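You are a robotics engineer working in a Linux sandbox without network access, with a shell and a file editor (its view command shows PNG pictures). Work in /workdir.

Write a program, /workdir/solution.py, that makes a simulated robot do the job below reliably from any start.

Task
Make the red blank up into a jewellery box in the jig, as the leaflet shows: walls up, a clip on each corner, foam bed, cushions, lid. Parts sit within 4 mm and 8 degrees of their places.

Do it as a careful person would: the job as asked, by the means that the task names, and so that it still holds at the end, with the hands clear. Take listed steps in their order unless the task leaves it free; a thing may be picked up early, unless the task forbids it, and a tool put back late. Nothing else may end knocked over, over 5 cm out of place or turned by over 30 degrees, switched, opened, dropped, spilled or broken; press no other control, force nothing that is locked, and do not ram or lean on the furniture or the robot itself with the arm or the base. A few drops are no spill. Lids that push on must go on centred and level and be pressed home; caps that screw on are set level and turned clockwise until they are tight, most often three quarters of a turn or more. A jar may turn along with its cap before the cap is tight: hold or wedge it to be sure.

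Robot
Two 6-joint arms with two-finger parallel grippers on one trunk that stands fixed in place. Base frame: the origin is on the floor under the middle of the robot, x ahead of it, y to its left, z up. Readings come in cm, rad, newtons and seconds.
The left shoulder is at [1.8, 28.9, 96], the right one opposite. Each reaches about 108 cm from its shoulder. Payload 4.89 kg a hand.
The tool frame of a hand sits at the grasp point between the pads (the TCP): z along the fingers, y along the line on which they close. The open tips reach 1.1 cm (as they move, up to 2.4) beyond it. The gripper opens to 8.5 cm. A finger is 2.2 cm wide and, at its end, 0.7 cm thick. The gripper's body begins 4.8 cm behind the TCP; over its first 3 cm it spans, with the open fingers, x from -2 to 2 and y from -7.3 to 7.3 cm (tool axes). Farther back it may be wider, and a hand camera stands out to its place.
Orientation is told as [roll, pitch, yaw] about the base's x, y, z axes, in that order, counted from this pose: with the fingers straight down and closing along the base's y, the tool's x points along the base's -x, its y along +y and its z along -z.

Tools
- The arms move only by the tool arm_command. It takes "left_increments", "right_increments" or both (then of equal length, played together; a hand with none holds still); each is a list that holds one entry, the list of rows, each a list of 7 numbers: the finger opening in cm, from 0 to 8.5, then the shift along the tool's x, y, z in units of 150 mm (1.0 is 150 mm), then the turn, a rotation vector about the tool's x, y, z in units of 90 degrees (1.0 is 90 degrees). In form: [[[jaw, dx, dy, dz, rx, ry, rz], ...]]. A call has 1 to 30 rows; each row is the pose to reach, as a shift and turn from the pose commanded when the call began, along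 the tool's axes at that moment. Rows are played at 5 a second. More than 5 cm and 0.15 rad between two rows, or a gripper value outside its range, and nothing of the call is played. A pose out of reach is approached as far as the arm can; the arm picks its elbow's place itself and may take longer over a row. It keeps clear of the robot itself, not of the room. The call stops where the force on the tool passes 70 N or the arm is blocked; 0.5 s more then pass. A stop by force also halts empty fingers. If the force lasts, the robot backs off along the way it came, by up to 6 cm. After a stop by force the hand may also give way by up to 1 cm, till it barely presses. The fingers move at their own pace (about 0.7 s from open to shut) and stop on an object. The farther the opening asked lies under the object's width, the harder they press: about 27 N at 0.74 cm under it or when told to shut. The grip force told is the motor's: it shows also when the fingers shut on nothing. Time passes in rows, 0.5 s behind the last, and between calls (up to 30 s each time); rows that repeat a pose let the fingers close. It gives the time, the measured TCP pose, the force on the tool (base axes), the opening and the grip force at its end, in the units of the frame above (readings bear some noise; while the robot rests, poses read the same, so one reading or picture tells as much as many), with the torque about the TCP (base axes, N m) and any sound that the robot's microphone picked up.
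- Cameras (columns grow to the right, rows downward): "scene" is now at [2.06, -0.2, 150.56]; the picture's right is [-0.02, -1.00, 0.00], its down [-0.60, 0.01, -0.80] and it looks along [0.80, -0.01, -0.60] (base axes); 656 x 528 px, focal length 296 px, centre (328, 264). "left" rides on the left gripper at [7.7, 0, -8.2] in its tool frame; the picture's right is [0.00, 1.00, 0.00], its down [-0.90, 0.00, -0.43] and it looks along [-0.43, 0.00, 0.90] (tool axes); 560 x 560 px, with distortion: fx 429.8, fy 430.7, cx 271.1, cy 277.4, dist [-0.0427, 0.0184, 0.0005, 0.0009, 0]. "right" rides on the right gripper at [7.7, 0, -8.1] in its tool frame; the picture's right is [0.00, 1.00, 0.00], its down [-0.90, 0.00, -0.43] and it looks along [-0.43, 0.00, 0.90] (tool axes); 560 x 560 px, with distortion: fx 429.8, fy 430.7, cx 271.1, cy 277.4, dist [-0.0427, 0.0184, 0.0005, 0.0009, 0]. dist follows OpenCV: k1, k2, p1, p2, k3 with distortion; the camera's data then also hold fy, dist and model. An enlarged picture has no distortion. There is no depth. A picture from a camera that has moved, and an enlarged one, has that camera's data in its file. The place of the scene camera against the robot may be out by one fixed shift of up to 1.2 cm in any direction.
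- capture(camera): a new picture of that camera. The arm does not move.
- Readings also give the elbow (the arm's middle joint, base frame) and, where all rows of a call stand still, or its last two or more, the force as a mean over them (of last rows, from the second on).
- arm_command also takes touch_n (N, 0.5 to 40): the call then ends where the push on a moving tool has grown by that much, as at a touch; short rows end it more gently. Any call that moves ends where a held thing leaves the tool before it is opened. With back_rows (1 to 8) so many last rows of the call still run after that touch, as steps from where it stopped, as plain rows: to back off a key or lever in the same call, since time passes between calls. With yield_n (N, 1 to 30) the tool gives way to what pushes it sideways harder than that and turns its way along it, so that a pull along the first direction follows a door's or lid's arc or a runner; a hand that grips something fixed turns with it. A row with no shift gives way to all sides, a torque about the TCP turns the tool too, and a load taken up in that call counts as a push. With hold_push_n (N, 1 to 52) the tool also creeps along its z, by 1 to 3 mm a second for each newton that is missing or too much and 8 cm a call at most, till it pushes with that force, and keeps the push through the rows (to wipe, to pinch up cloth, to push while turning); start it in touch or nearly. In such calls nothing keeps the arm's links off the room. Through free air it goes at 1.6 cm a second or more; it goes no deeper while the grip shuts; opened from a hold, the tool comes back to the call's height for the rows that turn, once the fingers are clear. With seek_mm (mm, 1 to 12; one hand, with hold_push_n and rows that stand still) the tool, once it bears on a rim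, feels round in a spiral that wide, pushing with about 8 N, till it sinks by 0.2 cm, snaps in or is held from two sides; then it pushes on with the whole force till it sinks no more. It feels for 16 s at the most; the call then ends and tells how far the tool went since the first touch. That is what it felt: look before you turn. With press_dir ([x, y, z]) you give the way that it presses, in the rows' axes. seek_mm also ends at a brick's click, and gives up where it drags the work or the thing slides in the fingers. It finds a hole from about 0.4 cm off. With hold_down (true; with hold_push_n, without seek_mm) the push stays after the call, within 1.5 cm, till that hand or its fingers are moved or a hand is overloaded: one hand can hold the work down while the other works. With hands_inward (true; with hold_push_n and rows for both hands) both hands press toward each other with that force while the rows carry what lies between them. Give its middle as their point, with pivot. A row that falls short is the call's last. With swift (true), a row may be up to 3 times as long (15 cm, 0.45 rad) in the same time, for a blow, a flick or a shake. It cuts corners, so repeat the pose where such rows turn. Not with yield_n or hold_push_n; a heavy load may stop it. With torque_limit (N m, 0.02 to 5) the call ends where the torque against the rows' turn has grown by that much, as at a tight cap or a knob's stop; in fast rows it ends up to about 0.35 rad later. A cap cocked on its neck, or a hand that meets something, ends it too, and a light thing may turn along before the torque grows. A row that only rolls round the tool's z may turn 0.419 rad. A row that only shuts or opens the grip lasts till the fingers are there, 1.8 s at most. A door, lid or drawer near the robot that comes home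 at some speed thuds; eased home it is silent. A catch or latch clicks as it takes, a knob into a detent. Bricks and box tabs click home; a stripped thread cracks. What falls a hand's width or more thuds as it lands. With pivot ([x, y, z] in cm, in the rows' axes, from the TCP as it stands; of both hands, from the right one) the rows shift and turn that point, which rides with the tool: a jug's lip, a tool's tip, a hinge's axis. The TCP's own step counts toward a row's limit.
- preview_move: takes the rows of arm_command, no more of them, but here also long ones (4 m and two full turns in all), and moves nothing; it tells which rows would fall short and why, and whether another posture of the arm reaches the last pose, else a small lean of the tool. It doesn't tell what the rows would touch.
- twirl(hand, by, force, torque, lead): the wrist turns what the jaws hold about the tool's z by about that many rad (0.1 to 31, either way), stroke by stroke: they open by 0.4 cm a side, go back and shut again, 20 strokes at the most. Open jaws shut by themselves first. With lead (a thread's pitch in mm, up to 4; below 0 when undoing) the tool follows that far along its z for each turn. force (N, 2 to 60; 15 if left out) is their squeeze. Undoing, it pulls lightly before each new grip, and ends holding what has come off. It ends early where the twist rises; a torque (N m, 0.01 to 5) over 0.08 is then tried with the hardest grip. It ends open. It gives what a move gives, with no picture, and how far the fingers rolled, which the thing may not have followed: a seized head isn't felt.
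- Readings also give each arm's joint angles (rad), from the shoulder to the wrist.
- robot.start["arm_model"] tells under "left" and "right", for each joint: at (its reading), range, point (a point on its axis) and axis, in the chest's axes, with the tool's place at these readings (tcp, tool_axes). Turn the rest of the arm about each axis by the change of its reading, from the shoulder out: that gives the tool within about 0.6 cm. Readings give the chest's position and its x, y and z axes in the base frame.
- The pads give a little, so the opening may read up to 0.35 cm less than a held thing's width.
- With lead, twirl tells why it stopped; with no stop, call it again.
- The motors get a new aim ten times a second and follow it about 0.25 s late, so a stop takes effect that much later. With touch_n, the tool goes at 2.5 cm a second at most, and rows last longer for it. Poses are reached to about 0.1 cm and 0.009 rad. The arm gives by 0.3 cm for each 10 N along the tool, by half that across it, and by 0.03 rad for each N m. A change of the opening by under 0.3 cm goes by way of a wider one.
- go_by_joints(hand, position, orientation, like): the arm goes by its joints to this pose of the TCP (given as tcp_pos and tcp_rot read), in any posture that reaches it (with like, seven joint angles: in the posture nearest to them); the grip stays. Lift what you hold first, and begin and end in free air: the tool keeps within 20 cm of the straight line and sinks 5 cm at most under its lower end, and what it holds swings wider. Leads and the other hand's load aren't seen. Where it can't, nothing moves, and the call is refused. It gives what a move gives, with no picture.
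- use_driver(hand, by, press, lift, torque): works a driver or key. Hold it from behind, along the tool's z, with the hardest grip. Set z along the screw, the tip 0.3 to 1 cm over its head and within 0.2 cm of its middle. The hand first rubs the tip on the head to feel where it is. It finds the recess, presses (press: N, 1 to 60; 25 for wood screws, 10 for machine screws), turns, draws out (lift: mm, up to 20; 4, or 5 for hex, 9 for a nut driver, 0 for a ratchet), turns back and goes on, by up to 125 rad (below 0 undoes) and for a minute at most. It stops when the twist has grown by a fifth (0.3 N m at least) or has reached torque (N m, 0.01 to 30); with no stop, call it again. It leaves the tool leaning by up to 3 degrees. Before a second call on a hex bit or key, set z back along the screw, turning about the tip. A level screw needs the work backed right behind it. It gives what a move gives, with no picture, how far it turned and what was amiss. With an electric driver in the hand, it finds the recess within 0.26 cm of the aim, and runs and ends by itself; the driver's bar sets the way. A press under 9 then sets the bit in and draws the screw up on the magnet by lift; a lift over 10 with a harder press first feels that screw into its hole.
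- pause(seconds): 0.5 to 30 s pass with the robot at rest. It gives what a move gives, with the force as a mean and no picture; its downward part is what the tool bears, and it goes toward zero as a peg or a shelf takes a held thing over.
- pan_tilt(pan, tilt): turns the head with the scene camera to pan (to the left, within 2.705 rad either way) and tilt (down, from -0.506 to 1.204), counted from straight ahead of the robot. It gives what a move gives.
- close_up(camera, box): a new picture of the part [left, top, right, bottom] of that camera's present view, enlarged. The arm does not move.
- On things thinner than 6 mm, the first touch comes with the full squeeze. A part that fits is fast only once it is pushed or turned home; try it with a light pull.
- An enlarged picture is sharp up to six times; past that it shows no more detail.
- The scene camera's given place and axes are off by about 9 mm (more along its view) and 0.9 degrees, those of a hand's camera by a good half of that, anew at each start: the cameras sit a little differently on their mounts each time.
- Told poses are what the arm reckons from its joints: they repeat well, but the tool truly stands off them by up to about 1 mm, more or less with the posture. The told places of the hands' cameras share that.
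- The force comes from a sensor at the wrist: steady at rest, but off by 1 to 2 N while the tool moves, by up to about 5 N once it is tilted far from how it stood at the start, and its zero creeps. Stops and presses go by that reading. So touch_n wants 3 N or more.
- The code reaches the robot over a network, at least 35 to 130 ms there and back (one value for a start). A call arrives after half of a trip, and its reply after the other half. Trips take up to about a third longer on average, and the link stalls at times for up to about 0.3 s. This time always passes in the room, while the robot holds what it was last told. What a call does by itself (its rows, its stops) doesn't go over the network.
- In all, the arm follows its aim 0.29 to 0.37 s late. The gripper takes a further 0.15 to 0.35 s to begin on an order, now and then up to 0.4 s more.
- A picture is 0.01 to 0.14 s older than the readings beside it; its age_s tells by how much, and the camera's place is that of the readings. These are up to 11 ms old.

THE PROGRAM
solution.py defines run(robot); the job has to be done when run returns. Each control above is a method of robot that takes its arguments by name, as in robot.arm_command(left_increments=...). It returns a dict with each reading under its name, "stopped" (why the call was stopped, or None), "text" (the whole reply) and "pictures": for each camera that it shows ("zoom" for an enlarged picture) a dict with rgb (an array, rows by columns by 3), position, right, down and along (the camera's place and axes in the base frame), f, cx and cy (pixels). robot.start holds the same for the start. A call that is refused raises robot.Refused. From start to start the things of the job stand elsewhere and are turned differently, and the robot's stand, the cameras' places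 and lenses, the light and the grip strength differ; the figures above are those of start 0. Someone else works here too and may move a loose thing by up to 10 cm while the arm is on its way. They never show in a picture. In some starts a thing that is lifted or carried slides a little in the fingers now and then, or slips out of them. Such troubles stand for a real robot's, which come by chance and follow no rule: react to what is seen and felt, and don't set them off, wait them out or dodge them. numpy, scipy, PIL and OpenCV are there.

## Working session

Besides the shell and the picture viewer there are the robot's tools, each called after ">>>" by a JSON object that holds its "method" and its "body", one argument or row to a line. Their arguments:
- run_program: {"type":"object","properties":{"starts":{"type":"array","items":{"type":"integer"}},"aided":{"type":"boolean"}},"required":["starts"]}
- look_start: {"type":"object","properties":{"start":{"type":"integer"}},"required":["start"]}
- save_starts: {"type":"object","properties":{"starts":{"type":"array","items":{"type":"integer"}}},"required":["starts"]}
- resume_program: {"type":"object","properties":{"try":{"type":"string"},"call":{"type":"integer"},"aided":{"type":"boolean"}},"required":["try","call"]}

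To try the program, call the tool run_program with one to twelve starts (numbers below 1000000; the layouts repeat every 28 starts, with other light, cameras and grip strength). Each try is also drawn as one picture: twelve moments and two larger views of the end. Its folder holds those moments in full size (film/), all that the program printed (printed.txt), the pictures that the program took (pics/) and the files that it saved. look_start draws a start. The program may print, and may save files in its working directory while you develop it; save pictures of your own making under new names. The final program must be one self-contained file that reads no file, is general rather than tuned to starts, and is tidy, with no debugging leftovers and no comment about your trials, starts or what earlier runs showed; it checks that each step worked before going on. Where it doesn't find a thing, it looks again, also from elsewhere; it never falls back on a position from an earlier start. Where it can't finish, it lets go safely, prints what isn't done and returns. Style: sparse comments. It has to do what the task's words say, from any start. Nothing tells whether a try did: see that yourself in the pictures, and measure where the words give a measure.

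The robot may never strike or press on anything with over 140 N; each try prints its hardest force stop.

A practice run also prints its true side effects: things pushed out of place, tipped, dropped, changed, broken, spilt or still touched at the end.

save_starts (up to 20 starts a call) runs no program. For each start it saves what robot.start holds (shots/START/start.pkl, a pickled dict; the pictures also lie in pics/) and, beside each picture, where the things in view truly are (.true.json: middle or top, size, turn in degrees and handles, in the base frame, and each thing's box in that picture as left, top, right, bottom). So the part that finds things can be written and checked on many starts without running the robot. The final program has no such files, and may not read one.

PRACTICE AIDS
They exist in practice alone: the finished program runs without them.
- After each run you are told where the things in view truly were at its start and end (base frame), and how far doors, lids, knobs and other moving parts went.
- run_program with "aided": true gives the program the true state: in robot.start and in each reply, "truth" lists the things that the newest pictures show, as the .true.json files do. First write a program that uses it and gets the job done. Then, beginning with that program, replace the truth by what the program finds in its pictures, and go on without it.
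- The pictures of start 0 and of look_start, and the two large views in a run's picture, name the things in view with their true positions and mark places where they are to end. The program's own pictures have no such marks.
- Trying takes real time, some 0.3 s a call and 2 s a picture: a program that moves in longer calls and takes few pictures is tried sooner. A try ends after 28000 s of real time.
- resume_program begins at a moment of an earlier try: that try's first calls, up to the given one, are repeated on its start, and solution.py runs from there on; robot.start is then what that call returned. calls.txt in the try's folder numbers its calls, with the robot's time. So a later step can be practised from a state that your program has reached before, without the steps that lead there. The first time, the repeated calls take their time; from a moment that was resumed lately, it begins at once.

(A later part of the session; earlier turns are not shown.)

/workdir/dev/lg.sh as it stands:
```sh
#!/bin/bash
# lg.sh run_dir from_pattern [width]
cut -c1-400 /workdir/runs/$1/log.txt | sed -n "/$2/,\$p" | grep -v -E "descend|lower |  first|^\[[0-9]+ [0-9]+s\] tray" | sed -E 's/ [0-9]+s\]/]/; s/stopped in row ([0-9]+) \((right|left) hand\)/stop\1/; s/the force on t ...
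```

```bash
cd /workdir; for s in 56 57 60 61 64 68 72 75 77 78 80 83; do echo -n "$s: "; grep -E '^\[[0-9]+ ' runs/020_start$s/log.txt | tail -1 | cut -c1-14 | tr '\n' ' '; stat -c %y runs/020_start$s/film.png | cut -c12-19; done; dev/lg.sh 020_start64 'DONE walls' 170 | grep -v -E "take |gripped"| head -70
```

```text
56: [415 1304s] FA 00:00:00
57: [532 1549s] DO 00:00:00
60: [353 1078s] FA 00:00:00
61: [475 1392s] DO 00:00:00
64: [523 1435s] FA 00:00:00
68: [492 1379s] FA 00:00:00
72: [297 876s] FAI 00:00:00
75: [286 889s] FAI 00:00:00
77: [336 1046s] FA 00:00:00
78: [473 1362s] DO 00:00:00
80: [393 1176s] FA 00:00:00
83: [286 869s] FAI 00:00:00
[177] DONE walls 
[183] inspect clip [-10.65 -2.21 0.14] [[5.12 0.92 1] [3.38 0.90 4]] [ERR [-0.04 -0.02 0.06] 0 25.0]
[183] plan 1.99 0 [-4.18 5.68 2.65] width 0.72 leans 0.01 0.0 strains 0.10 0.93
[190] in hand clip [1.49 1.37 0.08 0.97 0.09 0.62] [0.00 0.0 0.01] [-0.0 0.00 0.0] [ERR [-0.01 0.14 -0.03] 1 90.0]
[196] pushed True [-0.01 -0.05 -0.06] [0.0 -0.1 2.7] W 85.2 93.1 88.5 84.6 [[[86.2 -11.5 75.3] -90.0 0]]] [ERR [-0.02 0.07 -0.03] 1 91.0]
[204] seated clip [5.70 0.73] [-0.04 0.00 0.00] 0.01 [ERR [0.03 -0.04 0.03] 0 90.0] W 85.1 89.9 88.5 84.5 [[[86.2 -11.5 75.3] -90.0 0]]]
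[210] inspect clip [8.80 -25.40 0.15] [[5.65 0.94 1] [2.67 0.92 7]] [ERR [0.03 -0.01 0.02] 0 66.0]
[210] plan 2.41 0 [4.18 -5.68 2.65] width 0.72 leans 0.00 0.0 strains 0.45 1.30
[215]    right [94.05 -37.3 77.71] [0.0 0.00 -1.98] F [0.1 -0.3 -0.1] gap 1.56 0.1 stop7: touch
[223] inspect clip [8.79 -25.40 0.13] [[5.52 0.94 1] [0.99 0.90 176]] [ERR [0.03 -0.02 0.06] 0 66.0]
[223] plan 1.41 -1 [4.18 -5.68 2.65] width 0.72 leans 0.00 0.0 strains 0.45 1.30
[232] in hand clip [2.63 2.48 2.97 1.97 1.13 0.57] [0.18 -0.00 -0.22] [-0.0 -0.00 -0.0] [ERR [-0.03 -0.12 0.27] 0 -90.0]
[237]    right [91.29 -16.27 79.96] [0.0 0.0 1.57] F [1.4 -1.3 1.1] gap 0.68 32.0 stop8: touch
[238] pushed True [-0.08 -0.00 0.30] [1.4 -1.3 1.1] W 88.8 86.0 85.2 91.6 [[[86.3 -11.5 75.3] -90.0 0]]] [ERR [-0.04 -0.14 0.34] 0 -90.0]
[246] seated clip [5.78 0.66] [0.00 -0.03 0.00] 0.00 [ERR [-0.05 0.04 0.03] 0 -90.0] W 88.5 85.5 85.2 89.2 [[[86.3 -11.5 75.3] -90.0 0]]]
[252] inspect clip [10.83 0.80 -0.46] [[6.23 0.87 55] [1.60 0.84 39]] [ERR [-0.04 0.02 -0.01] 53 102.0]
[252] plan 9.82 7 [2.0 -24.0 0.12] width 0.72 leans 0.44 0.52 strains 0.35 0.10
[259] in hand clip [2.86 2.86 2.69 2.35 0.08 1.72] [-0.10 0.0 0.02] [0.0 0.04 -0.0] [ERR [-0.03 0.01 -0.16] 1 -150.0]
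[269] inspect clip [2.12 -23.99 0.12] [[5.07 0.91 1] [1.72 0.89 16]] [ERR [0.04 0.0 0.05] 0 -150.0]
[269] plan 2.31 -1 [-4.18 -5.68 2.65] width 0.72 leans 0.02 0.0 strains 0.13 2.51
[276] in hand clip [2.51 2.37 3.29 2.00 0.89 0.68] [0.26 -0.00 -0.28] [-0.0 0.03 -0.0] [ERR [-0.13 -0.02 0.27] 1 -180.0]
[281]    right [82.82 -17.98 80.7] [0.00 -0.02 0.00] F [-6.3 -1.3 3.2] gap 0.72 31.8 stop4: touch
[282] pushed True [-0.28 0.06 1.08] [-6.3 -1.3 3.2] W 89.6 84.4 85.5 97.1 [[[86.3 -11.5 75.3] -90.0 1]]] [ERR [-0.2 0.06 0.22] 1 -180.0]
[290] seated clip [5.95 0.79] [-0.19 -0.03 0.00] 0.01 [ERR [0.19 0.1 0.03] 0 179.0] W 88.4 83.9 85.2 90.4 [[[86.3 -11.5 75.4] -90.0 1]]]
[296] inspect clip [-13.30 -10.59 -1.06] [[2.81 0.96 90] [1.76 0.91 90]] [ERR [0.05 0.03 -0.06] 90 -26.0]
[296] plan 31.2 7 [2.0 -24.0 0.12] width 2.4 leans 1.05 0.52 strains 17.64 0.30
[300]    right [72.39 -24.71 76.76] [-0.23 1.04 -2.22] F [-1.6 -0.7 0.6] gap 3.24 0.0 stop7: touch
[308] inspect clip [-13.29 -10.57 -1.04] [[2.94 0.96 90] [1.46 0.92 89]] [ERR [0.04 0.02 -0.03] 90 -26.0]
[308] plan 25.27 12 [2.0 -24.0 0.52] width 1.6 leans 0.61 1.04 strains 6.36 0.10
[316] in hand clip [0.11 -0.02 -1.57 -0.62 -0.97 -0.06] [-0.13 -0.00 -0.05] [-0.0 -0.03 -0.0] [ERR [0.05 -0.06 -0.01] 89 -117.0]
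[317]    right [86.81 -38.23 77.16] [0.0 1.05 -2.09] F [-1.9 -0.6 1.1] gap 1.64 24.8 stop6: touch
[325] inspect clip [2.12 -23.99 0.52] [[5.03 0.93 90] [0.35 0.89 92]] [ERR [-0.01 -0.04 -0.02] 90 -116.0]
[325] plan 12.73 12 [2.0 -24.0 0.52] width 0.72 leans 0.01 0.0 strains 0.02 0.02
[332] in hand clip [2.95 2.81 2.43 0.72 0.16 1.73] [0.05 -0.00 -0.10] [-0.0 0.01 0.0] [ERR [-0.05 -0.01 0.02] 90 -121.0]
[334]    right [87.95 -36.22 77.81] [-0.00 -0.01 -0.52] F [0.1 -0.6 1.6] gap 0.72 32.0 stop5: touch
[342] inspect clip [2.12 -23.99 0.52] [[5.78 0.93 91] [0.62 0.89 91]] [ERR [-0.05 -0.01 -0.01] 90 -121.0]
[342] plan 12.73 12 [2.0 -24.0 0.52] width 0.72 leans 0.01 0.0 strains 0.02 0.02
[349] in hand clip [2.08 1.96 1.60 1.64 -0.30 1.40] [0.02 -0.00 -0.07] [-0.0 -0.00 0.0] [ERR [-0.04 -0.03 0.07] 89 -121.0]
[351]    right [87.7 -36.11 77.84] [-0.00 0.0 -0.52] F [0.7 -0.4 1.1] gap 0.72 31.9 stop5: touch
[359] inspect clip [2.12 -23.99 0.52] [[5.48 0.93 91] [0.59 0.89 91]] [ERR [-0.04 -0.05 0.01] 90 -121.0]
[359] plan 12.73 12 [2.0 -24.0 0.52] width 0.72 leans 0.01 0.0 strains 0.02 0.02
[366] in hand clip [3.03 2.89 2.61 1.82 0.01 1.51] [0.06 -0.00 -0.07] [-0.0 -0.00 0.0] [ERR [-0.07 0.05 0.12] 90 -121.0]
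[368]    right [87.98 -36.24 77.85] [0.00 0.00 -0.52] F [-0.5 0.0 1.3] gap 0.72 32.1 stop5: touch
[376] inspect clip [2.12 -23.99 0.52] [[5.82 0.93 91] [0.40 0.89 92]] [ERR [-0.0 0.03 -0.04] 90 -121.0]
[376] plan 12.74 12 [2.0 -24.0 0.52] width 0.72 leans 0.02 0.0 strains 0.02 0.02
[383] in hand clip [2.94 2.80 2.49 1.75 0.19 1.76] [-0.00 -0.00 -0.11] [-0.0 -0.00 0.0] [ERR [0.02 0.03 0.12] 89 -120.0]
[393] inspect clip [2.12 -23.99 0.52] [[5.70 0.93 90] [0.46 0.88 91]] [ERR [-0.02 0.02 0.02] 90 -120.0]
[393] plan 12.74 12 [2.0 -24.0 0.52] width 0.72 leans 0.00 0.0 strains 0.02 0.02
[400] in hand clip [3.09 2.94 2.69 3.12 0.59 1.45] [0.06 -0.00 -0.01] [-0.0 -0.17 -0.0] [ERR [-0.12 0.11 0.03] 90 -120.0]
[402]    right [88.81 -36.7 77.82] [0.0 0.17 -0.52] F [0.1 -0.4 0.6] gap 0.68 31.9 stop5: touch
[410] inspect clip [2.12 -23.99 0.52] [[5.72 0.93 90] [0.51 0.88 91]] [ERR [-0.04 -0.04 0.0] 90 -121.0]
[410] plan 12.73 12 [2.0 -24.0 0.52] width 0.72 leans 0.01 0.0 strains 0.02 0.02
[417] in hand clip [3.03 2.89 2.65 1.88 0.33 1.77] [0.03 -0.00 -0.05] [-0.0 0.00 0.0] [ERR [-0.03 0.03 0.07] 90 -120.0]
[419]    right [87.92 -36.21 77.89] [0.0 0.00 -0.52] F [-0.2 -0.1 1.0] gap 0.72 31.9 stop5: touch
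[427] inspect clip [2.12 -23.99 0.52] [[5.84 0.93 91] [0.38 0.89 91]] [ERR [0.04 0.03 -0.04] 90 -120.0]
[427] plan 12.73 12 [2.0 -24.0 0.52] width 0.72 leans 0.01 0.0 strains 0.02 0.02
[434] in hand clip [2.07 1.99 1.46 1.18 -0.31 1.32] [0.05 -0.00 -0.13] [-0.0 -0.00 -0.0] [ERR [0.02 0.04 0.05] 89 -120.0]
[444] inspect clip [2.12 -23.99 0.52] [[5.41 0.93 90] [0.21 0.88 92]] [ERR [-0.03 0.01 -0.02] 90 -120.0]
[444] plan 12.73 12 [2.0 -24.0 0.52] width 0.72 leans 0.00 0.0 strains 0.02 0.02
[451] in hand clip [3.07 2.94 2.54 1.88 0.08 1.48] [0.03 -0.00 -0.11] [-0.0 0.00 0.0] [ERR [0.04 0.04 0.1] 90 -121.0]
[453]    right [87.94 -36.17 77.81] [0.00 -0.00 -0.52] F [0.2 -0.6 0.9] gap 0.72 31.6 stop5: touch
[461] inspect clip [2.12 -23.99 0.52] [[5.92 0.94 91] [0.68 0.89 92]] [ERR [-0.03 0.04 -0.02] 90 -121.0]
[461] plan 12.74 12 [2.0 -24.0 0.52] width 0.72 leans 0.02 0.0 strains 0.02 0.02
[468] in hand clip [3.31 3.17 2.15 3.28 0.74 1.47] [0.05 -0.00 -0.11] [0.0 -0.02 -0.0] [ERR [-0.02 0.09 0.21] 88 -120.0]
[478] inspect clip [2.12 -23.99 0.52] [[5.72 0.93 90] [0.62 0.88 92]] [ERR [0.0 0.04 0.0] 90 -120.0]
[478] plan 12.74 12 [2.0 -24.0 0.52] width 0.72 leans 0.00 0.0 strains 0.02 0.02
[485] in hand clip [3.29 3.16 2.60 2.89 0.60 1.07] [0.05 -0.00 -0.11] [-0.0 0.00 -0.0] [ERR [-0.02 -0.0 0.08] 90 -120.0]
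[495] inspect clip [2.12 -23.99 0.52] [[5.48 0.93 90] [0.46 0.88 92]] [ERR [0.01 -0.01 -0.01] 90 -120.0]
[495] plan 12.73 12 [2.0 -24.0 0.52] width 0.72 leans 0.00 0.0 strains 0.02 0.02
[502] in hand clip [2.98 2.84 2.51 2.55 0.25 1.44] [0.04 -0.00 -0.10] [-0.0 0.01 0.0] [ERR [0.0 -0.04 0.13] 90 -121.0]
```

```bash
cd /workdir/dev; wc -l c*.py dbg.py off.py; cat build.sh; cat c1_core.py
```

```text
  239 c1_core.py
  195 c2_shapes.py
  115 c3_fit.py
  170 c4_find.py
  154 c5_site.py
  106 c6_grasp.py
  292 c7_bench.py
  283 c8_job.py
   62 dbg.py
   58 off.py
 1674 total
#!/bin/bash
cd /workdir; cat dev/c[0-9]_*.py dev/dbg.py dev/$1 > solution.py; python -c "import ast;ast.parse(open('solution.py').read())"
import itertools
from math import acos, asin, atan2, cos, hypot, pi, radians, sin, sqrt

import cv2
import numpy as np
from scipy.spatial import ConvexHull, cKDTree
from scipy.spatial.transform import Rotation

# Lengths are in cm, angles in rad; a pose is a 4 x 4 matrix in the base frame.
EX, EY, EZ = np.eye(3)
DOWN = np.diag([-1.0, 1.0, -1.0])


class Trouble(Exception):
    pass


def unit(v):
    v = np.asarray(v, float)
    return v / np.maximum(np.linalg.norm(v, axis=-1, keepdims=True), 1e-12)


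def turn(vector):
    return cv2.Rodrigues(np.array(vector, float))[0]


def turn_of(R):
    return Rotation.from_matrix(R[:3, :3]).as_rotvec()


def pose(p=(0, 0, 0), R=None):
    T = np.eye(4)
    T[:3, 3] = p
    if R is not None:
        T[:3, :3] = R
    return T


def level(p, yaw=0.0):
    return pose(p, turn(EZ * yaw))


def inv(T):
    return pose(-T[:3, :3].T @ T[:3, 3], T[:3, :3].T)


def apply(T, points):
    return np.asarray(points, float) @ T[:3, :3].T + T[:3, 3]


def shifted(T, by):
    return pose(T[:3, 3] + by, T[:3, :3])


def raised(T, by):
    return shifted(T, EZ * by)


def yaw_of(T):
    return atan2(T[1, 0] - T[0, 1], T[0, 0] + T[1, 1])


def tilt_of(T):
    return acos(np.clip(T[2, 2], -1, 1))


def apart(A, B):
    """Distance and angle between two poses."""
    c = (np.sum(A[:3, :3] * B[:3, :3]) - 1) / 2
    return np.linalg.norm(A[:3, 3] - B[:3, 3]), acos(np.clip(c, -1, 1))


def between(A, B, k):
    w = turn_of(A[:3, :3].T @ B[:3, :3])
    return pose(A[:3, 3] + k * (B[:3, 3] - A[:3, 3]), A[:3, :3] @ turn(k * w))


def wrap(a):
    return (a + pi) % (2 * pi) - pi


# ---------------------------------------------------------------- arms and cameras

class View:
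    """An undistorted picture and the pose of the hand that took it."""

    def __init__(self, picture, hand, arm):
        self.rgb = np.ascontiguousarray(picture['rgb'])
        self.f, self.centre = picture['f'], np.array([picture['cx'], picture['cy']])
        self.hand, self.arm, self.gap = hand, arm, arm.gap
        self.size = np.array(self.rgb.shape[1::-1])
        self.cache = {}

    @property
    def camera(self):
        return self.hand @ self.arm.mount

    def project(self, points, camera=None):
        q = apply(inv(self.camera if camera is None else camera), points)
        return q[..., :2] / np.maximum(q[..., 2:], 1.0) * self.f + self.centre

    def rays(self, pixels):
        q = (np.asarray(pixels, float) - self.centre) / self.f
        return unit(np.concatenate([q, np.ones_like(q[..., :1])], -1) @ self.camera[:3, :3].T)

    def on_plane(self, pixels, z):
        origin, d = self.camera[:3, 3], self.rays(pixels)
        return origin + d * (z - origin[2]) / d[..., 2:]


class Arm:
    def __init__(self, robot, side):
        self.robot, self.side = robot, side
        self.read(robot.start)
        self.aim, self.jaw = self.pose, min(self.gap, 8.5)
        pic = robot.start['pictures'][side]
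        axes = Rotation.from_matrix(np.column_stack([pic['right'], pic['down'], pic['along']])).as_matrix()
        self.mount = self.told_mount = inv(self.pose) @ pose(pic['position'], axes)
        self.balance = np.ones(3, np.float32)
        self.lens, self.frame = (pic['f'], pic['cx'], pic['cy']), pic['rgb'].shape[1::-1]
        model = robot.start['arm_model'][side]
        joint, axis = np.array(model['point']), np.array(model['axis'])
        self.base = joint[0] + robot.start['chest position']
        across = np.eye(3) - np.outer(axis[1], axis[1])
        self.upper = np.linalg.norm(across @ (joint[3] - joint[1]))
        self.fore = np.linalg.norm(across @ (joint[4] - joint[3]))
        self.offset = (joint[5] - joint[0]) @ axis[1]
        self.knuckle = abs((joint[6] - joint[5]) @ axis[5])
        self.length = abs((np.array(model['tcp']) - joint[5]) @ axis[6])

    def read(self, reply):
        s = self.side
        self.pose = pose(reply[s + '_tcp_pos'], Rotation.from_euler('xyz', reply[s + '_tcp_rot']).as_matrix() @ DOWN)
        self.gap = reply[s + '_finger_gap']
        self.force, self.torque = np.array(reply[s + '_force']), np.array(reply[s + '_wrist_torque'])
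        self.stopped = reply['stopped']

    def posture(self, T):
        """Spare reach, wrist spin and wrist place for a tool pose; None if the arm cannot take it."""
        z = T[:3, 2]
        w = T[:3, 3] - self.length * z - self.base
        r = hypot(w[0], w[1])
        if r < 25:
            return None
        heading = atan2(w[1], w[0]) - asin(self.offset / r)
        ahead, side = np.array([cos(heading), sin(heading), 0]), np.array([-sin(heading), cos(heading), 0])
        za, zs = z @ ahead, z @ side
        if abs(zs) > 0.9:
            return None
        link = (za * EZ - z[2] * ahead) / hypot(za, z[2])
        p = w - self.knuckle * link
        spare = self.upper + self.fore - hypot(p @ ahead, p[2])
        spin = atan2(link @ T[:3, 1], -link @ T[:3, 0])
        if not 0.8 < spare < 50 or abs(spin) > 2.95:
            return None
        return spare, spin, p + self.base

    def leaning(self, point, lean, spin=0.0):
        """Tool pose at a point, leaning away from the shoulder and spun about its own axis."""
        d = np.asarray(point) - self.base
        heading = atan2(d[1], d[0]) - asin(self.offset / hypot(d[0], d[1]))
        return pose(point, turn(EZ * heading) @ turn(-EY * lean) @ DOWN @ turn(EZ * spin))

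    def play(self, poses, hold=0, **options):
        """Runs through closely spaced poses; tells whether the last one was reached without a stop."""
        poses = list(poses) + [poses[-1]] * hold
        for first in range(0, len(poses), 30):
            part, back = poses[first:first + 30], inv(self.aim)
            rows = [[float(v) for v in (self.jaw, *(D[:3, 3] / 15), *(turn_of(D) / (pi / 2)))]
                    for D in (back @ T for T in part)]
            self.read(self.robot.arm_command(**{self.side + '_increments': [rows]}, **options))
            astray = apart(self.pose, part[-1])[0] > 1.5 and np.linalg.norm(self.force) < 12 and not self.stopped
            if astray: log('ASTRAY', (self.pose - part[-1])[:3, 3], hold)
            self.aim = self.pose if self.stopped else part[-1]
            if self.stopped:
                return False
        return True

    def move(self, *targets, step=4.0, swing=0.14, jaw=None, hold=0, **options):
        if jaw is not None:
            self.jaw = float(np.clip(jaw, 0, 8.5))
        poses, last = [], self.aim
        for T in targets:
            distance, angle = apart(last, T)
            n = int(max(distance / step, angle / swing)) + 1
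            poses += [between(last, T, (k + 1) / n) for k in range(n)]
            last = T
        return self.play(poses, hold, **options)

    def spins(self, A, B):
        """Poses from A to B that lean the short way and spin the way the wrist allows."""
        axis = np.cross(A[:3, 2], B[:3, 2])
        lean = unit(axis) * atan2(np.linalg.norm(axis), A[:3, 2] @ B[:3, 2])
        rest = turn_of((turn(lean) @ A[:3, :3]).T @ B[:3, :3])[2]
        a, b = self.posture(A), self.posture(B)
        if a and b:
            rest += 2 * pi * round((b[1] - a[1] - rest) / (2 * pi))
        n = int(max(apart(A, B)[0] / 4.5, hypot(np.linalg.norm(lean), rest) / 0.13)) + 1
        return [pose(A[:3, 3] + k * (B[:3, 3] - A[:3, 3]), turn(k * lean) @ A[:3, :3] @ turn(EZ * k * rest))
                for k in np.arange(1, n + 1) / n]

    def go(self, *targets, jaw=None, hold=0):
        if jaw is not None:
            self.jaw = float(np.clip(jaw, 0, 8.5))
        poses = [self.aim]
        for T in targets:
            poses += self.spins(poses[-1], T)
        return self.play(poses[1:], hold)

    def grip(self, jaw):
        self.move(self.aim, jaw=jaw, hold=4)

    def descend(self, T, height):
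        """Comes down on a pose through free air and notes what the arm falls short by, for the next move."""
        self.move(raised(T, height), step=1.0, swing=0.08)
        if self.move(T, step=0.4, hold=2, touch_n=6):
            log('   descend', (self.pose - T)[:3, 3], apart(self.pose, T)[1])
            self.aim = self.pose

    def holds(self, width):
        return max(width - 0.55, 0.1) < self.gap < width + 0.3

    def look(self, point=None, width=None):
        """A picture: the whole view, or an enlarged one of about that width round a point."""
        w, h = self.frame
        box = [0, 0, w, h]
        if point is not None:
            f, cx, cy = self.lens
            q = apply(inv(self.pose @ self.mount), point)
            half = np.clip(f * width / q[2] / 2, w / 12, min(w, h) / 2)
            u = np.clip(cx + f * q[0] / q[2], half, w - half)
            v = np.clip(cy + f * q[1] / q[2], half, h - half)
            box = [int(round(c)) for c in (u - half, v - half, u + half, v + half)]
        return View(self.robot.close_up(camera=self.side, box=box)['pictures']['zoom'], self.pose, self)

    def sighting(self, point, distance, lean, spin=0.0):
        """Tool pose that has a point in the middle of the camera's view."""
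        T = self.leaning(point, lean, spin)
        return shifted(T, -T[:3, :3] @ (self.mount[:3, 3] + distance * self.mount[:3, 2]))
```

```bash
cd /workdir/dev; cat c2_shapes.py c3_fit.py
```

```text
# ---------------------------------------------------------------- shapes

def block(xs, ys, zs):
    return np.array(list(itertools.product(xs, ys, zs)), float)


def prism(profile, x0, x1):
    """A (y, z) profile drawn along x."""
    return np.array([(x, y, z) for x in (x0, x1) for y, z in profile], float)


def swapped(points):
    return points[:, [1, 0, 2]]


class Shape:
    """A union of convex pieces, each given by its corners."""

    def __init__(self, pieces, spacing=None, unseen=(), play=0.04, smooth=False):
        self.spacing, self.play, self.smooth = spacing, play, smooth
        self.pieces = [np.asarray(p, float) for p in pieces]
        self.hulls = [ConvexHull(p) for p in self.pieces]
        self.planes = [np.unique(h.equations.round(5), axis=0) for h in self.hulls]
        corners = np.vstack([p for k, p in enumerate(self.pieces) if k not in unseen])
        self.corners = corners[ConvexHull(corners).vertices]
        if spacing:
            self.points, self.along, self.sides = self.creases(spacing, unseen)

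    def depth(self, points):
        """Negative inside; outside, a lower bound of the distance."""
        return np.min([(points @ e[:, :3].T + e[:, 3]).max(-1) for e in self.planes], axis=0)

    def creases(self, spacing, unseen):
        """Points along the edges, with each edge's direction and the normals of its two faces."""
        points, along, sides = [], [], []
        for k, (corners, hull) in enumerate(zip(self.pieces, self.hulls)):
            for i, face in enumerate(hull.simplices if k not in unseen else []):
                for c, j in enumerate(hull.neighbors[i]):
                    normals = hull.equations[[i, j], :3]
                    a, b = corners[np.delete(face, c)]
                    n = int(np.linalg.norm(b - a) / spacing + 0.3)
                    if j > i and normals[0] @ normals[1] < 0.97:
                        points += [a + (b - a) * (m + 0.5) / n for m in range(n)]
                        along += [unit(b - a)] * n
                        sides += [normals] * n
        points, along, sides = np.array(points), np.array(along), np.array(sides)
        u = unit(np.cross(along, [0.31, 0.57, 0.76]))
        angles = np.arange(32)[:, None, None] * pi / 16
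        ring = points + 0.01 * (np.cos(angles) * u + np.sin(angles) * np.cross(along, u))
        inside = (self.depth(ring) < 0).sum(0)
        keep = (abs(inside - 16) > 1) & (inside < 31)
        for i, j in cKDTree(points).query_pairs(spacing / 3):
            keep[j] &= not (keep[i] and abs(along[i] @ along[j]) > 0.99 and
                            np.linalg.norm(np.cross(points[j] - points[i], along[i])) < 0.01)
        return points[keep], along[keep], sides[keep]

    def hides(self, eye, points, grow=-0.004):
        """Which points lie behind the shape as seen from the eye."""
        hidden, d = np.zeros(len(points), bool), points - eye
        for e in self.planes:
            start, rate = e[:, :3] @ eye + e[:, 3] - grow, d @ e[:, :3].T
            t = -start / np.where(abs(rate) < 1e-9, 1e-9, rate)
            enter, leave = np.where(rate < -1e-9, t, 0).max(1), np.where(rate < -1e-9, 1, t).min(1)
            hidden |= np.maximum(enter, 0) < np.minimum(leave, 1)
        return hidden

    def outline(self, eye):
        seen = ~self.hides(eye, self.points)
        if self.smooth:
            seen &= (self.sides * (eye - self.points)[:, None]).sum(2).prod(1) < 0
        return self.points[seen], self.along[seen]

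    def skin(self, spacing):
        """Points all over the surface."""
        points = []
        for corners, hull in zip(self.pieces, self.hulls):
            for a, b, c in corners[hull.simplices]:
                n = int(max(np.linalg.norm([a - b, b - c, c - a], axis=1)) / spacing) + 1
                i, j = np.triu_indices(n + 1)
                points.append(a + np.outer(i / n, b - a) + np.outer((n - j) / n, c - a))
        points = np.vstack(points)
        return points[np.unique((points / spacing * 1.5).round(), axis=0, return_index=True)[1]]


def tip_reach(gap):
    """How far the finger tips stand beyond the TCP."""
    return sqrt(5.75 ** 2 - (gap / 2 - 0.57) ** 2) - 3.3


def finger_pieces(gap):
    y, z = gap / 2, tip_reach(gap)
    pad = block((-1.1, 1.1), (y, y + 0.7), (z - 3.8, z))
    back = np.vstack([block((-1.1, 1.1), (y + 0.3, y + 0.9), (z - 1.2,)),
                      block((-1.35, 1.35), (y + 0.1, y + 1.7), (z - 3.8,)),
                      block((-1.35, 1.35), (y + 0.1, y + 3.1), (z - 4.7, z - 5.7))])
    links = np.vstack([block((-1.95, 1.95), (y + 0.2, y + 1.4), (z - 4.0,)),
                       block((-1.95, 1.95), (y + 3.1,), (z - 4.8,)),
                       block((-1.95, 1.95), (0.7, 6.3 + gap / 14), (-6.2 - gap / 5, -9.5))])
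    return [p * (1, side, 1) for p in (pad, back, links) for side in (1, -1)]


def fingers(gap, known={}):
    gap = round(max(gap, 0.0), 1)
    if gap not in known:
        known[gap] = Shape(finger_pieces(gap))
    return known[gap]


def jig_shape(inner=(5.15, 6.65), width=1.4, lengths=(3.5, 2.2), high=1.92, slope=(0.58, 0.68), plate=(6.8, 8.3)):
    pieces = [block((-plate[0], plate[0]), (-plate[1], plate[1]), (-0.6, 0))]
    for k in (0, 1):
        a = inner[k]
        rail = prism([(a, 0), (a + width, 0), (a + width, high), (a + slope[0], high), (a, high - slope[1])],
                     -lengths[k], lengths[k])
        pieces += [(rail if k else swapped(rail)) * (s, s, 1) for s in (1, -1)]
    pieces += [block((-7.8, 7.8), (-4.9, 4.9), (-0.6, -0.05)), block((-4.0, 4.0), (-9.3, 9.3), (-0.6, -0.05)),
               block((-12, 12), (-12, 12), (-2, -0.6))]
    return Shape(pieces, 0.35, unseen=(5, 6, 7))


def clip_shape(wall=0.26, slot=0.24, roof=0.25, inner=1.12, lead=0.28, lead2=0.27, tip=0.09, bevel=0.11, long=2.4, high=1.6, iwall=0.22):
    """An L-shaped channel, open below, with its outer corner toward -x, -y."""
    a, b, c = wall, wall + slot, wall + slot + iwall
    outer = prism([(0, -high), (0, -roof), (a, -roof), (a, lead - high), (tip, -high)], 0, long)
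    top = prism([(0, -roof), (0, -bevel), (bevel, 0), (c, 0), (c, -roof)], bevel, long)
    lip = prism([(b, -roof), (c, -roof), (c, -inner), (c - tip, -inner), (b, lead2 - inner)], b, long)
    return Shape([p + (-long / 2, -long / 2, high / 2) for q in (outer, top, lip) for p in (q, swapped(q))], 0.12, play=0.02)


def rounded(half, radius):
    ways = unit(block((0, 1), (0, 1), (0, 1))[1:])
    return np.vstack([(np.array(half) - radius + radius * ways) * s for s in block((-1, 1), (-1, 1), (-1, 1))])


def cushion_shape(wide=1.8, long=3.15, high=1.35, gap=0.05, radius=0.3):
    half = rounded((wide, (long - gap) / 2, high), radius)
    return Shape([half + EY * s * (long + gap) / 2 for s in (1, -1)], 0.2, play=0.04, smooth=True)


def bed_shape(long=6.05, wide=4.55, high=0.8, bar=0.85, end=4.65, side=3.25):
    z = (-high, high)
    return Shape([block((-bar, bar), (-side, side), z)] + [
        p * (s, s, 1) for s in (1, -1)
        for p in (block((-long, long), (side, wide), z), block((end, long), (-side, side), z))], 0.35)


def lid_shape(long=7.25, wide=5.75, high=1.5, ribbon=0.74, kx=0.8, ky=1.0, kz=2.0, bx=3.6, by=1.4, bz=1.7, bl=0.2):
    """The origin is in the middle of the top face, under the knot."""
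    loop = np.vstack([block((kx,), (-0.5, 0.5), (0.5, 1.4)), block((bx,), (-by, by), (bl, bz))])
    return Shape([block((-long, long), (-wide, wide), (-high, 0)), block((-ribbon, ribbon), (-wide, wide), (0, 0.02)),
                  block((-kx, kx), (-ky, ky), (0, kz)), loop, loop * (-1, 1, 1)], 0.35, unseen=(2, 3, 4))


# The blank's base, and its hinges: each with x along the crease and y along the flat wall.
HALF, WALL = np.array([5.0, 6.5]), 3.0
HINGES = [level((*(HALF * (-sin(a), cos(a))), 0), a) for a in (pi / 2, pi, -pi / 2, 0)]


def wall_block(k, short=0.0):
    return block((short - HALF[1 - k % 2], HALF[1 - k % 2] - short), (0, WALL), (-0.1, 0.1))


def blank_shape(folds=(0, 0, 0, 0), unseen=(), short=0.15):
    """The blank with its near, right, far and left walls folded up by these angles."""
    walls = [apply(HINGES[k] @ pose(R=turn(EX * fold)), wall_block(k, short)) for k, fold in enumerate(folds)]
    return Shape(walls + [block((-HALF[0], HALF[0]), (-HALF[1], HALF[1]), (-0.1, 0.1))], 0.4, unseen)


def tray_shape(a, b, high, wall):
    """An open box with its origin under the middle of its floor."""
    z = (0, high)
    return Shape([p * (s, s, 1) for s in (1, -1) for p in (block((a - wall, a), (-b, b), z), block((-a, a), (b - wall, b), z))]
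                 + [block((-a, a), (-b, b), (0, 0.2))], 0.5, unseen=(4,), play=0.08)


def hand_points(gap, known={}):
    """Points on the fingers, closely spaced at the tips, and on the hand's body and camera."""
    gap = round(gap, 1)
    if gap not in known:
        tips = fingers(gap).skin(0.25)
        rest = Shape(finger_pieces(gap) + [block((-4, 4), (-4.5, 4.5), (-7.5, -20)),
                                           block((4, 10.5), (-2.5, 2.5), (-6.5, -13))]).skin(0.9)
        edge = tip_reach(gap) - 2.0
        known[gap] = np.vstack([tips[tips[:, 2] > edge], rest[rest[:, 2] <= edge]]).astype(np.float32)
    return known[gap]


# Heights over the jig's plate, and the board that carries the jig and the blank's stand.
RAILS, BOARD, TABLE = 1.92, -0.68, -2.08
JIG = jig_shape()
FIXTURE = Shape(JIG.pieces[:7] + [block((-13.5, 9.5), (-39, 44), (TABLE, BOARD)), block((-5.3, 1.3), (17.3, 23.7), (BOARD, RAILS))])
BEHIND = Shape([block((29, 45), (-70, 70), (TABLE, 24))])
TRAYS = [tray_shape(7.5, 8.5, 7.0, 0.8), tray_shape(6.25, 5.75, 1.6, 0.25), tray_shape(5.9, 5.4, 1.85, 0.25)]


# ---------------------------------------------------------------- fitting shapes to pictures

def tones(view, blur):
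    """The picture smoothed, on a scale where contrast does not depend on the light."""
    if blur not in view.cache:
        view.cache[blur] = np.log(cv2.GaussianBlur(view.rgb.astype(np.float32), (0, 0), blur) + 14)
    return view.cache[blur]


def sample(image, pixels):
    pixels = np.asarray(pixels, np.float32)
    flat = pixels.reshape(-1, pixels.shape[-2], 2)
    out = cv2.remap(image, flat, None, cv2.INTER_LINEAR, borderMode=cv2.BORDER_REPLICATE)
    return out.reshape(pixels.shape[:-1] + image.shape[2:])


def seen_edges(view, shape, T, screens=()):
    """Edge points of a posed shape that the view shows: shape's frame, pixels, and pixel normals."""
    eye = view.camera[:3, 3]
    points, along = shape.outline(apply(inv(T), eye))
    world = apply(T, points)
    uv = view.project(world)
    keep = np.all((uv > 3) & (uv < view.size - 4), axis=1)
    for screen, S, grow in [(fingers(view.gap), view.hand, 0.08), *screens]:
        keep &= ~screen.hides(apply(inv(S), eye), apply(inv(S), world), grow)
    t = view.project(world + 0.05 * along @ T[:3, :3].T) - uv
    keep &= np.linalg.norm(t, axis=1) > 0.012 * view.f / np.linalg.norm(T[:3, 3] - eye)
    t = unit(t[keep])
    return points[keep], uv[keep], np.column_stack([-t[:, 1], t[:, 0]])


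def contrast(view, uv, normals, reach, blur):
    """Strength of the picture's edges along each normal, from -reach to reach pixels."""
    steps = np.arange(-reach - 1, reach + 2)[None, :, None]
    line, side = uv[:, None] + steps * normals[:, None], normals[:, None, ::-1] * (1, -1) * 1.5 * blur
    profile = sum(sample(tones(view, blur), line + k * side) for k in (-1, 0, 1)) / 3
    return np.linalg.norm(profile[:, 2:] - profile[:, :-2], axis=2) * max(blur, 1)


def nearest_edges(view, uv, normals, reach):
    blur = 1.0 if reach < 8 else 2.0
    g = contrast(view, uv, normals, reach + 1, blur)
    mid, steps = g[:, 1:-1], np.arange(-reach, reach + 1)
    peaks = (mid >= g[:, :-2]) & (mid > g[:, 2:])
    worth = peaks * np.minimum(mid, 0.25) * np.exp(-(steps / (0.8 * reach)) ** 2)
    i, k = np.arange(len(uv)), worth.argmax(1)
    a, b, c = g[i, k], g[i, k + 1], g[i, k + 2]
    offset = steps[k] + np.clip(0.5 * (a - c) / np.minimum(a - 2 * b + c, -1e-6), -0.5, 0.5)
    return offset, np.clip(b / 0.08 - 0.4, 0, 1) * peaks[i, k]


def best_shift(view, uv, normals, reach):
    """The shift in the picture that lays an outline best on the picture's edges."""
    image = tones(view, 2.0)
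    gx, gy = (cv2.Sobel(image, cv2.CV_32F, k, 1 - k) / 2 for k in (1, 0))
    products = np.dstack([(gx * gx).sum(2), 2 * (gx * gy).sum(2), (gy * gy).sum(2)])
    steps = np.arange(-reach, reach + 1, 2)
    shifts = np.array(list(itertools.product(steps, steps)))
    weights = np.column_stack([normals[:, 0] ** 2, normals.prod(1), normals[:, 1] ** 2])
    strength = np.sqrt(np.maximum((sample(products, shifts[:, None] + uv) * weights).sum(2), 0))
    return shifts[np.minimum(strength, 0.35).mean(1).argmax()]


def fit(views, shape, T, reaches, slack=(1, 1, 1, 0.3, 0.3, 0.3), axes=np.eye(3), screens=(), hunt=0.0, mount=False):
    """Refines a pose on the edges in the views; gives it with the share of edges that agree.

    reaches: search distances in cm, round by round. slack: how far the pose may be out along and about axes.
    hunt: the first round looks that far for the outline as a whole. mount: also corrects the camera's mount.
    """
    first, arm = T, views[0].arm
    stiffness = 1 / np.array([*slack, *([0.8] * 3 + [0.02] * 3 if mount else [])]) ** 2
    frame = np.kron(np.eye(2), axes)
    agree = 0.0
    for round_, reach in enumerate(reaches):
        matches = []
        for view in views:
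            points, uv, normals = seen_edges(view, shape, T, screens)
            if len(points) < 8:
                continue
            scale = view.f / np.linalg.norm(T[:3, 3] - view.camera[:3, 3])
            if hunt and not round_:
                uv = uv + best_shift(view, uv, normals, int(hunt * scale))
            pixels = max(int(reach * scale), 3)
            offset, weight = nearest_edges(view, uv, normals, pixels)
            matches.append((view, points, normals, (uv * normals).sum(1) + offset, weight, scale, pixels))
        if not matches:
            return first, 0.0
        for attempt in range(4):
            drift = list(frame.T @ np.r_[T[:3, 3] - first[:3, 3], turn_of(T[:3, :3] @ first[:3, :3].T)])
            if mount:
                change = inv(arm.told_mount) @ arm.mount
                drift += [*change[:3, 3], *turn_of(change)]
            H, g, good = np.diag(stiffness), -stiffness * drift, []
            for view, points, normals, found, weight, scale, pixels in matches:
                camera, world = view.camera, apply(T, points)
                q = apply(inv(camera), world)
                miss = found - (view.project(world) * normals).sum(1)
                slope = np.column_stack([normals, -(normals * q[:, :2]).sum(1) / q[:, 2]]) * view.f / q[:, 2:]
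                push = slope @ camera[:3, :3].T
                J = np.hstack([push, np.cross(world - T[:3, 3], push)]) @ frame
                if mount:
                    J = np.hstack([J, -slope, -np.cross(q, slope)])
                width = 1e3 if hunt and not round_ and not attempt else pixels / 3
                w = weight / (1 + (miss / width) ** 2) ** 2 * 30 / len(points) / (0.03 * scale) ** 2
                H, g = H + J.T @ (J * w[:, None]), g + J.T @ (w * miss)
                good.append(weight * (abs(miss) < max(1.5, shape.play * scale)))
            step = np.linalg.solve(H, g)
            move = frame @ step[:6]
            T = pose(T[:3, 3] + move[:3], turn(move[3:]) @ T[:3, :3])
            if mount:
                arm.mount = arm.mount @ pose(step[6:9], turn(step[9:]))
            agree = np.concatenate(good).mean()
    return T, agree
```

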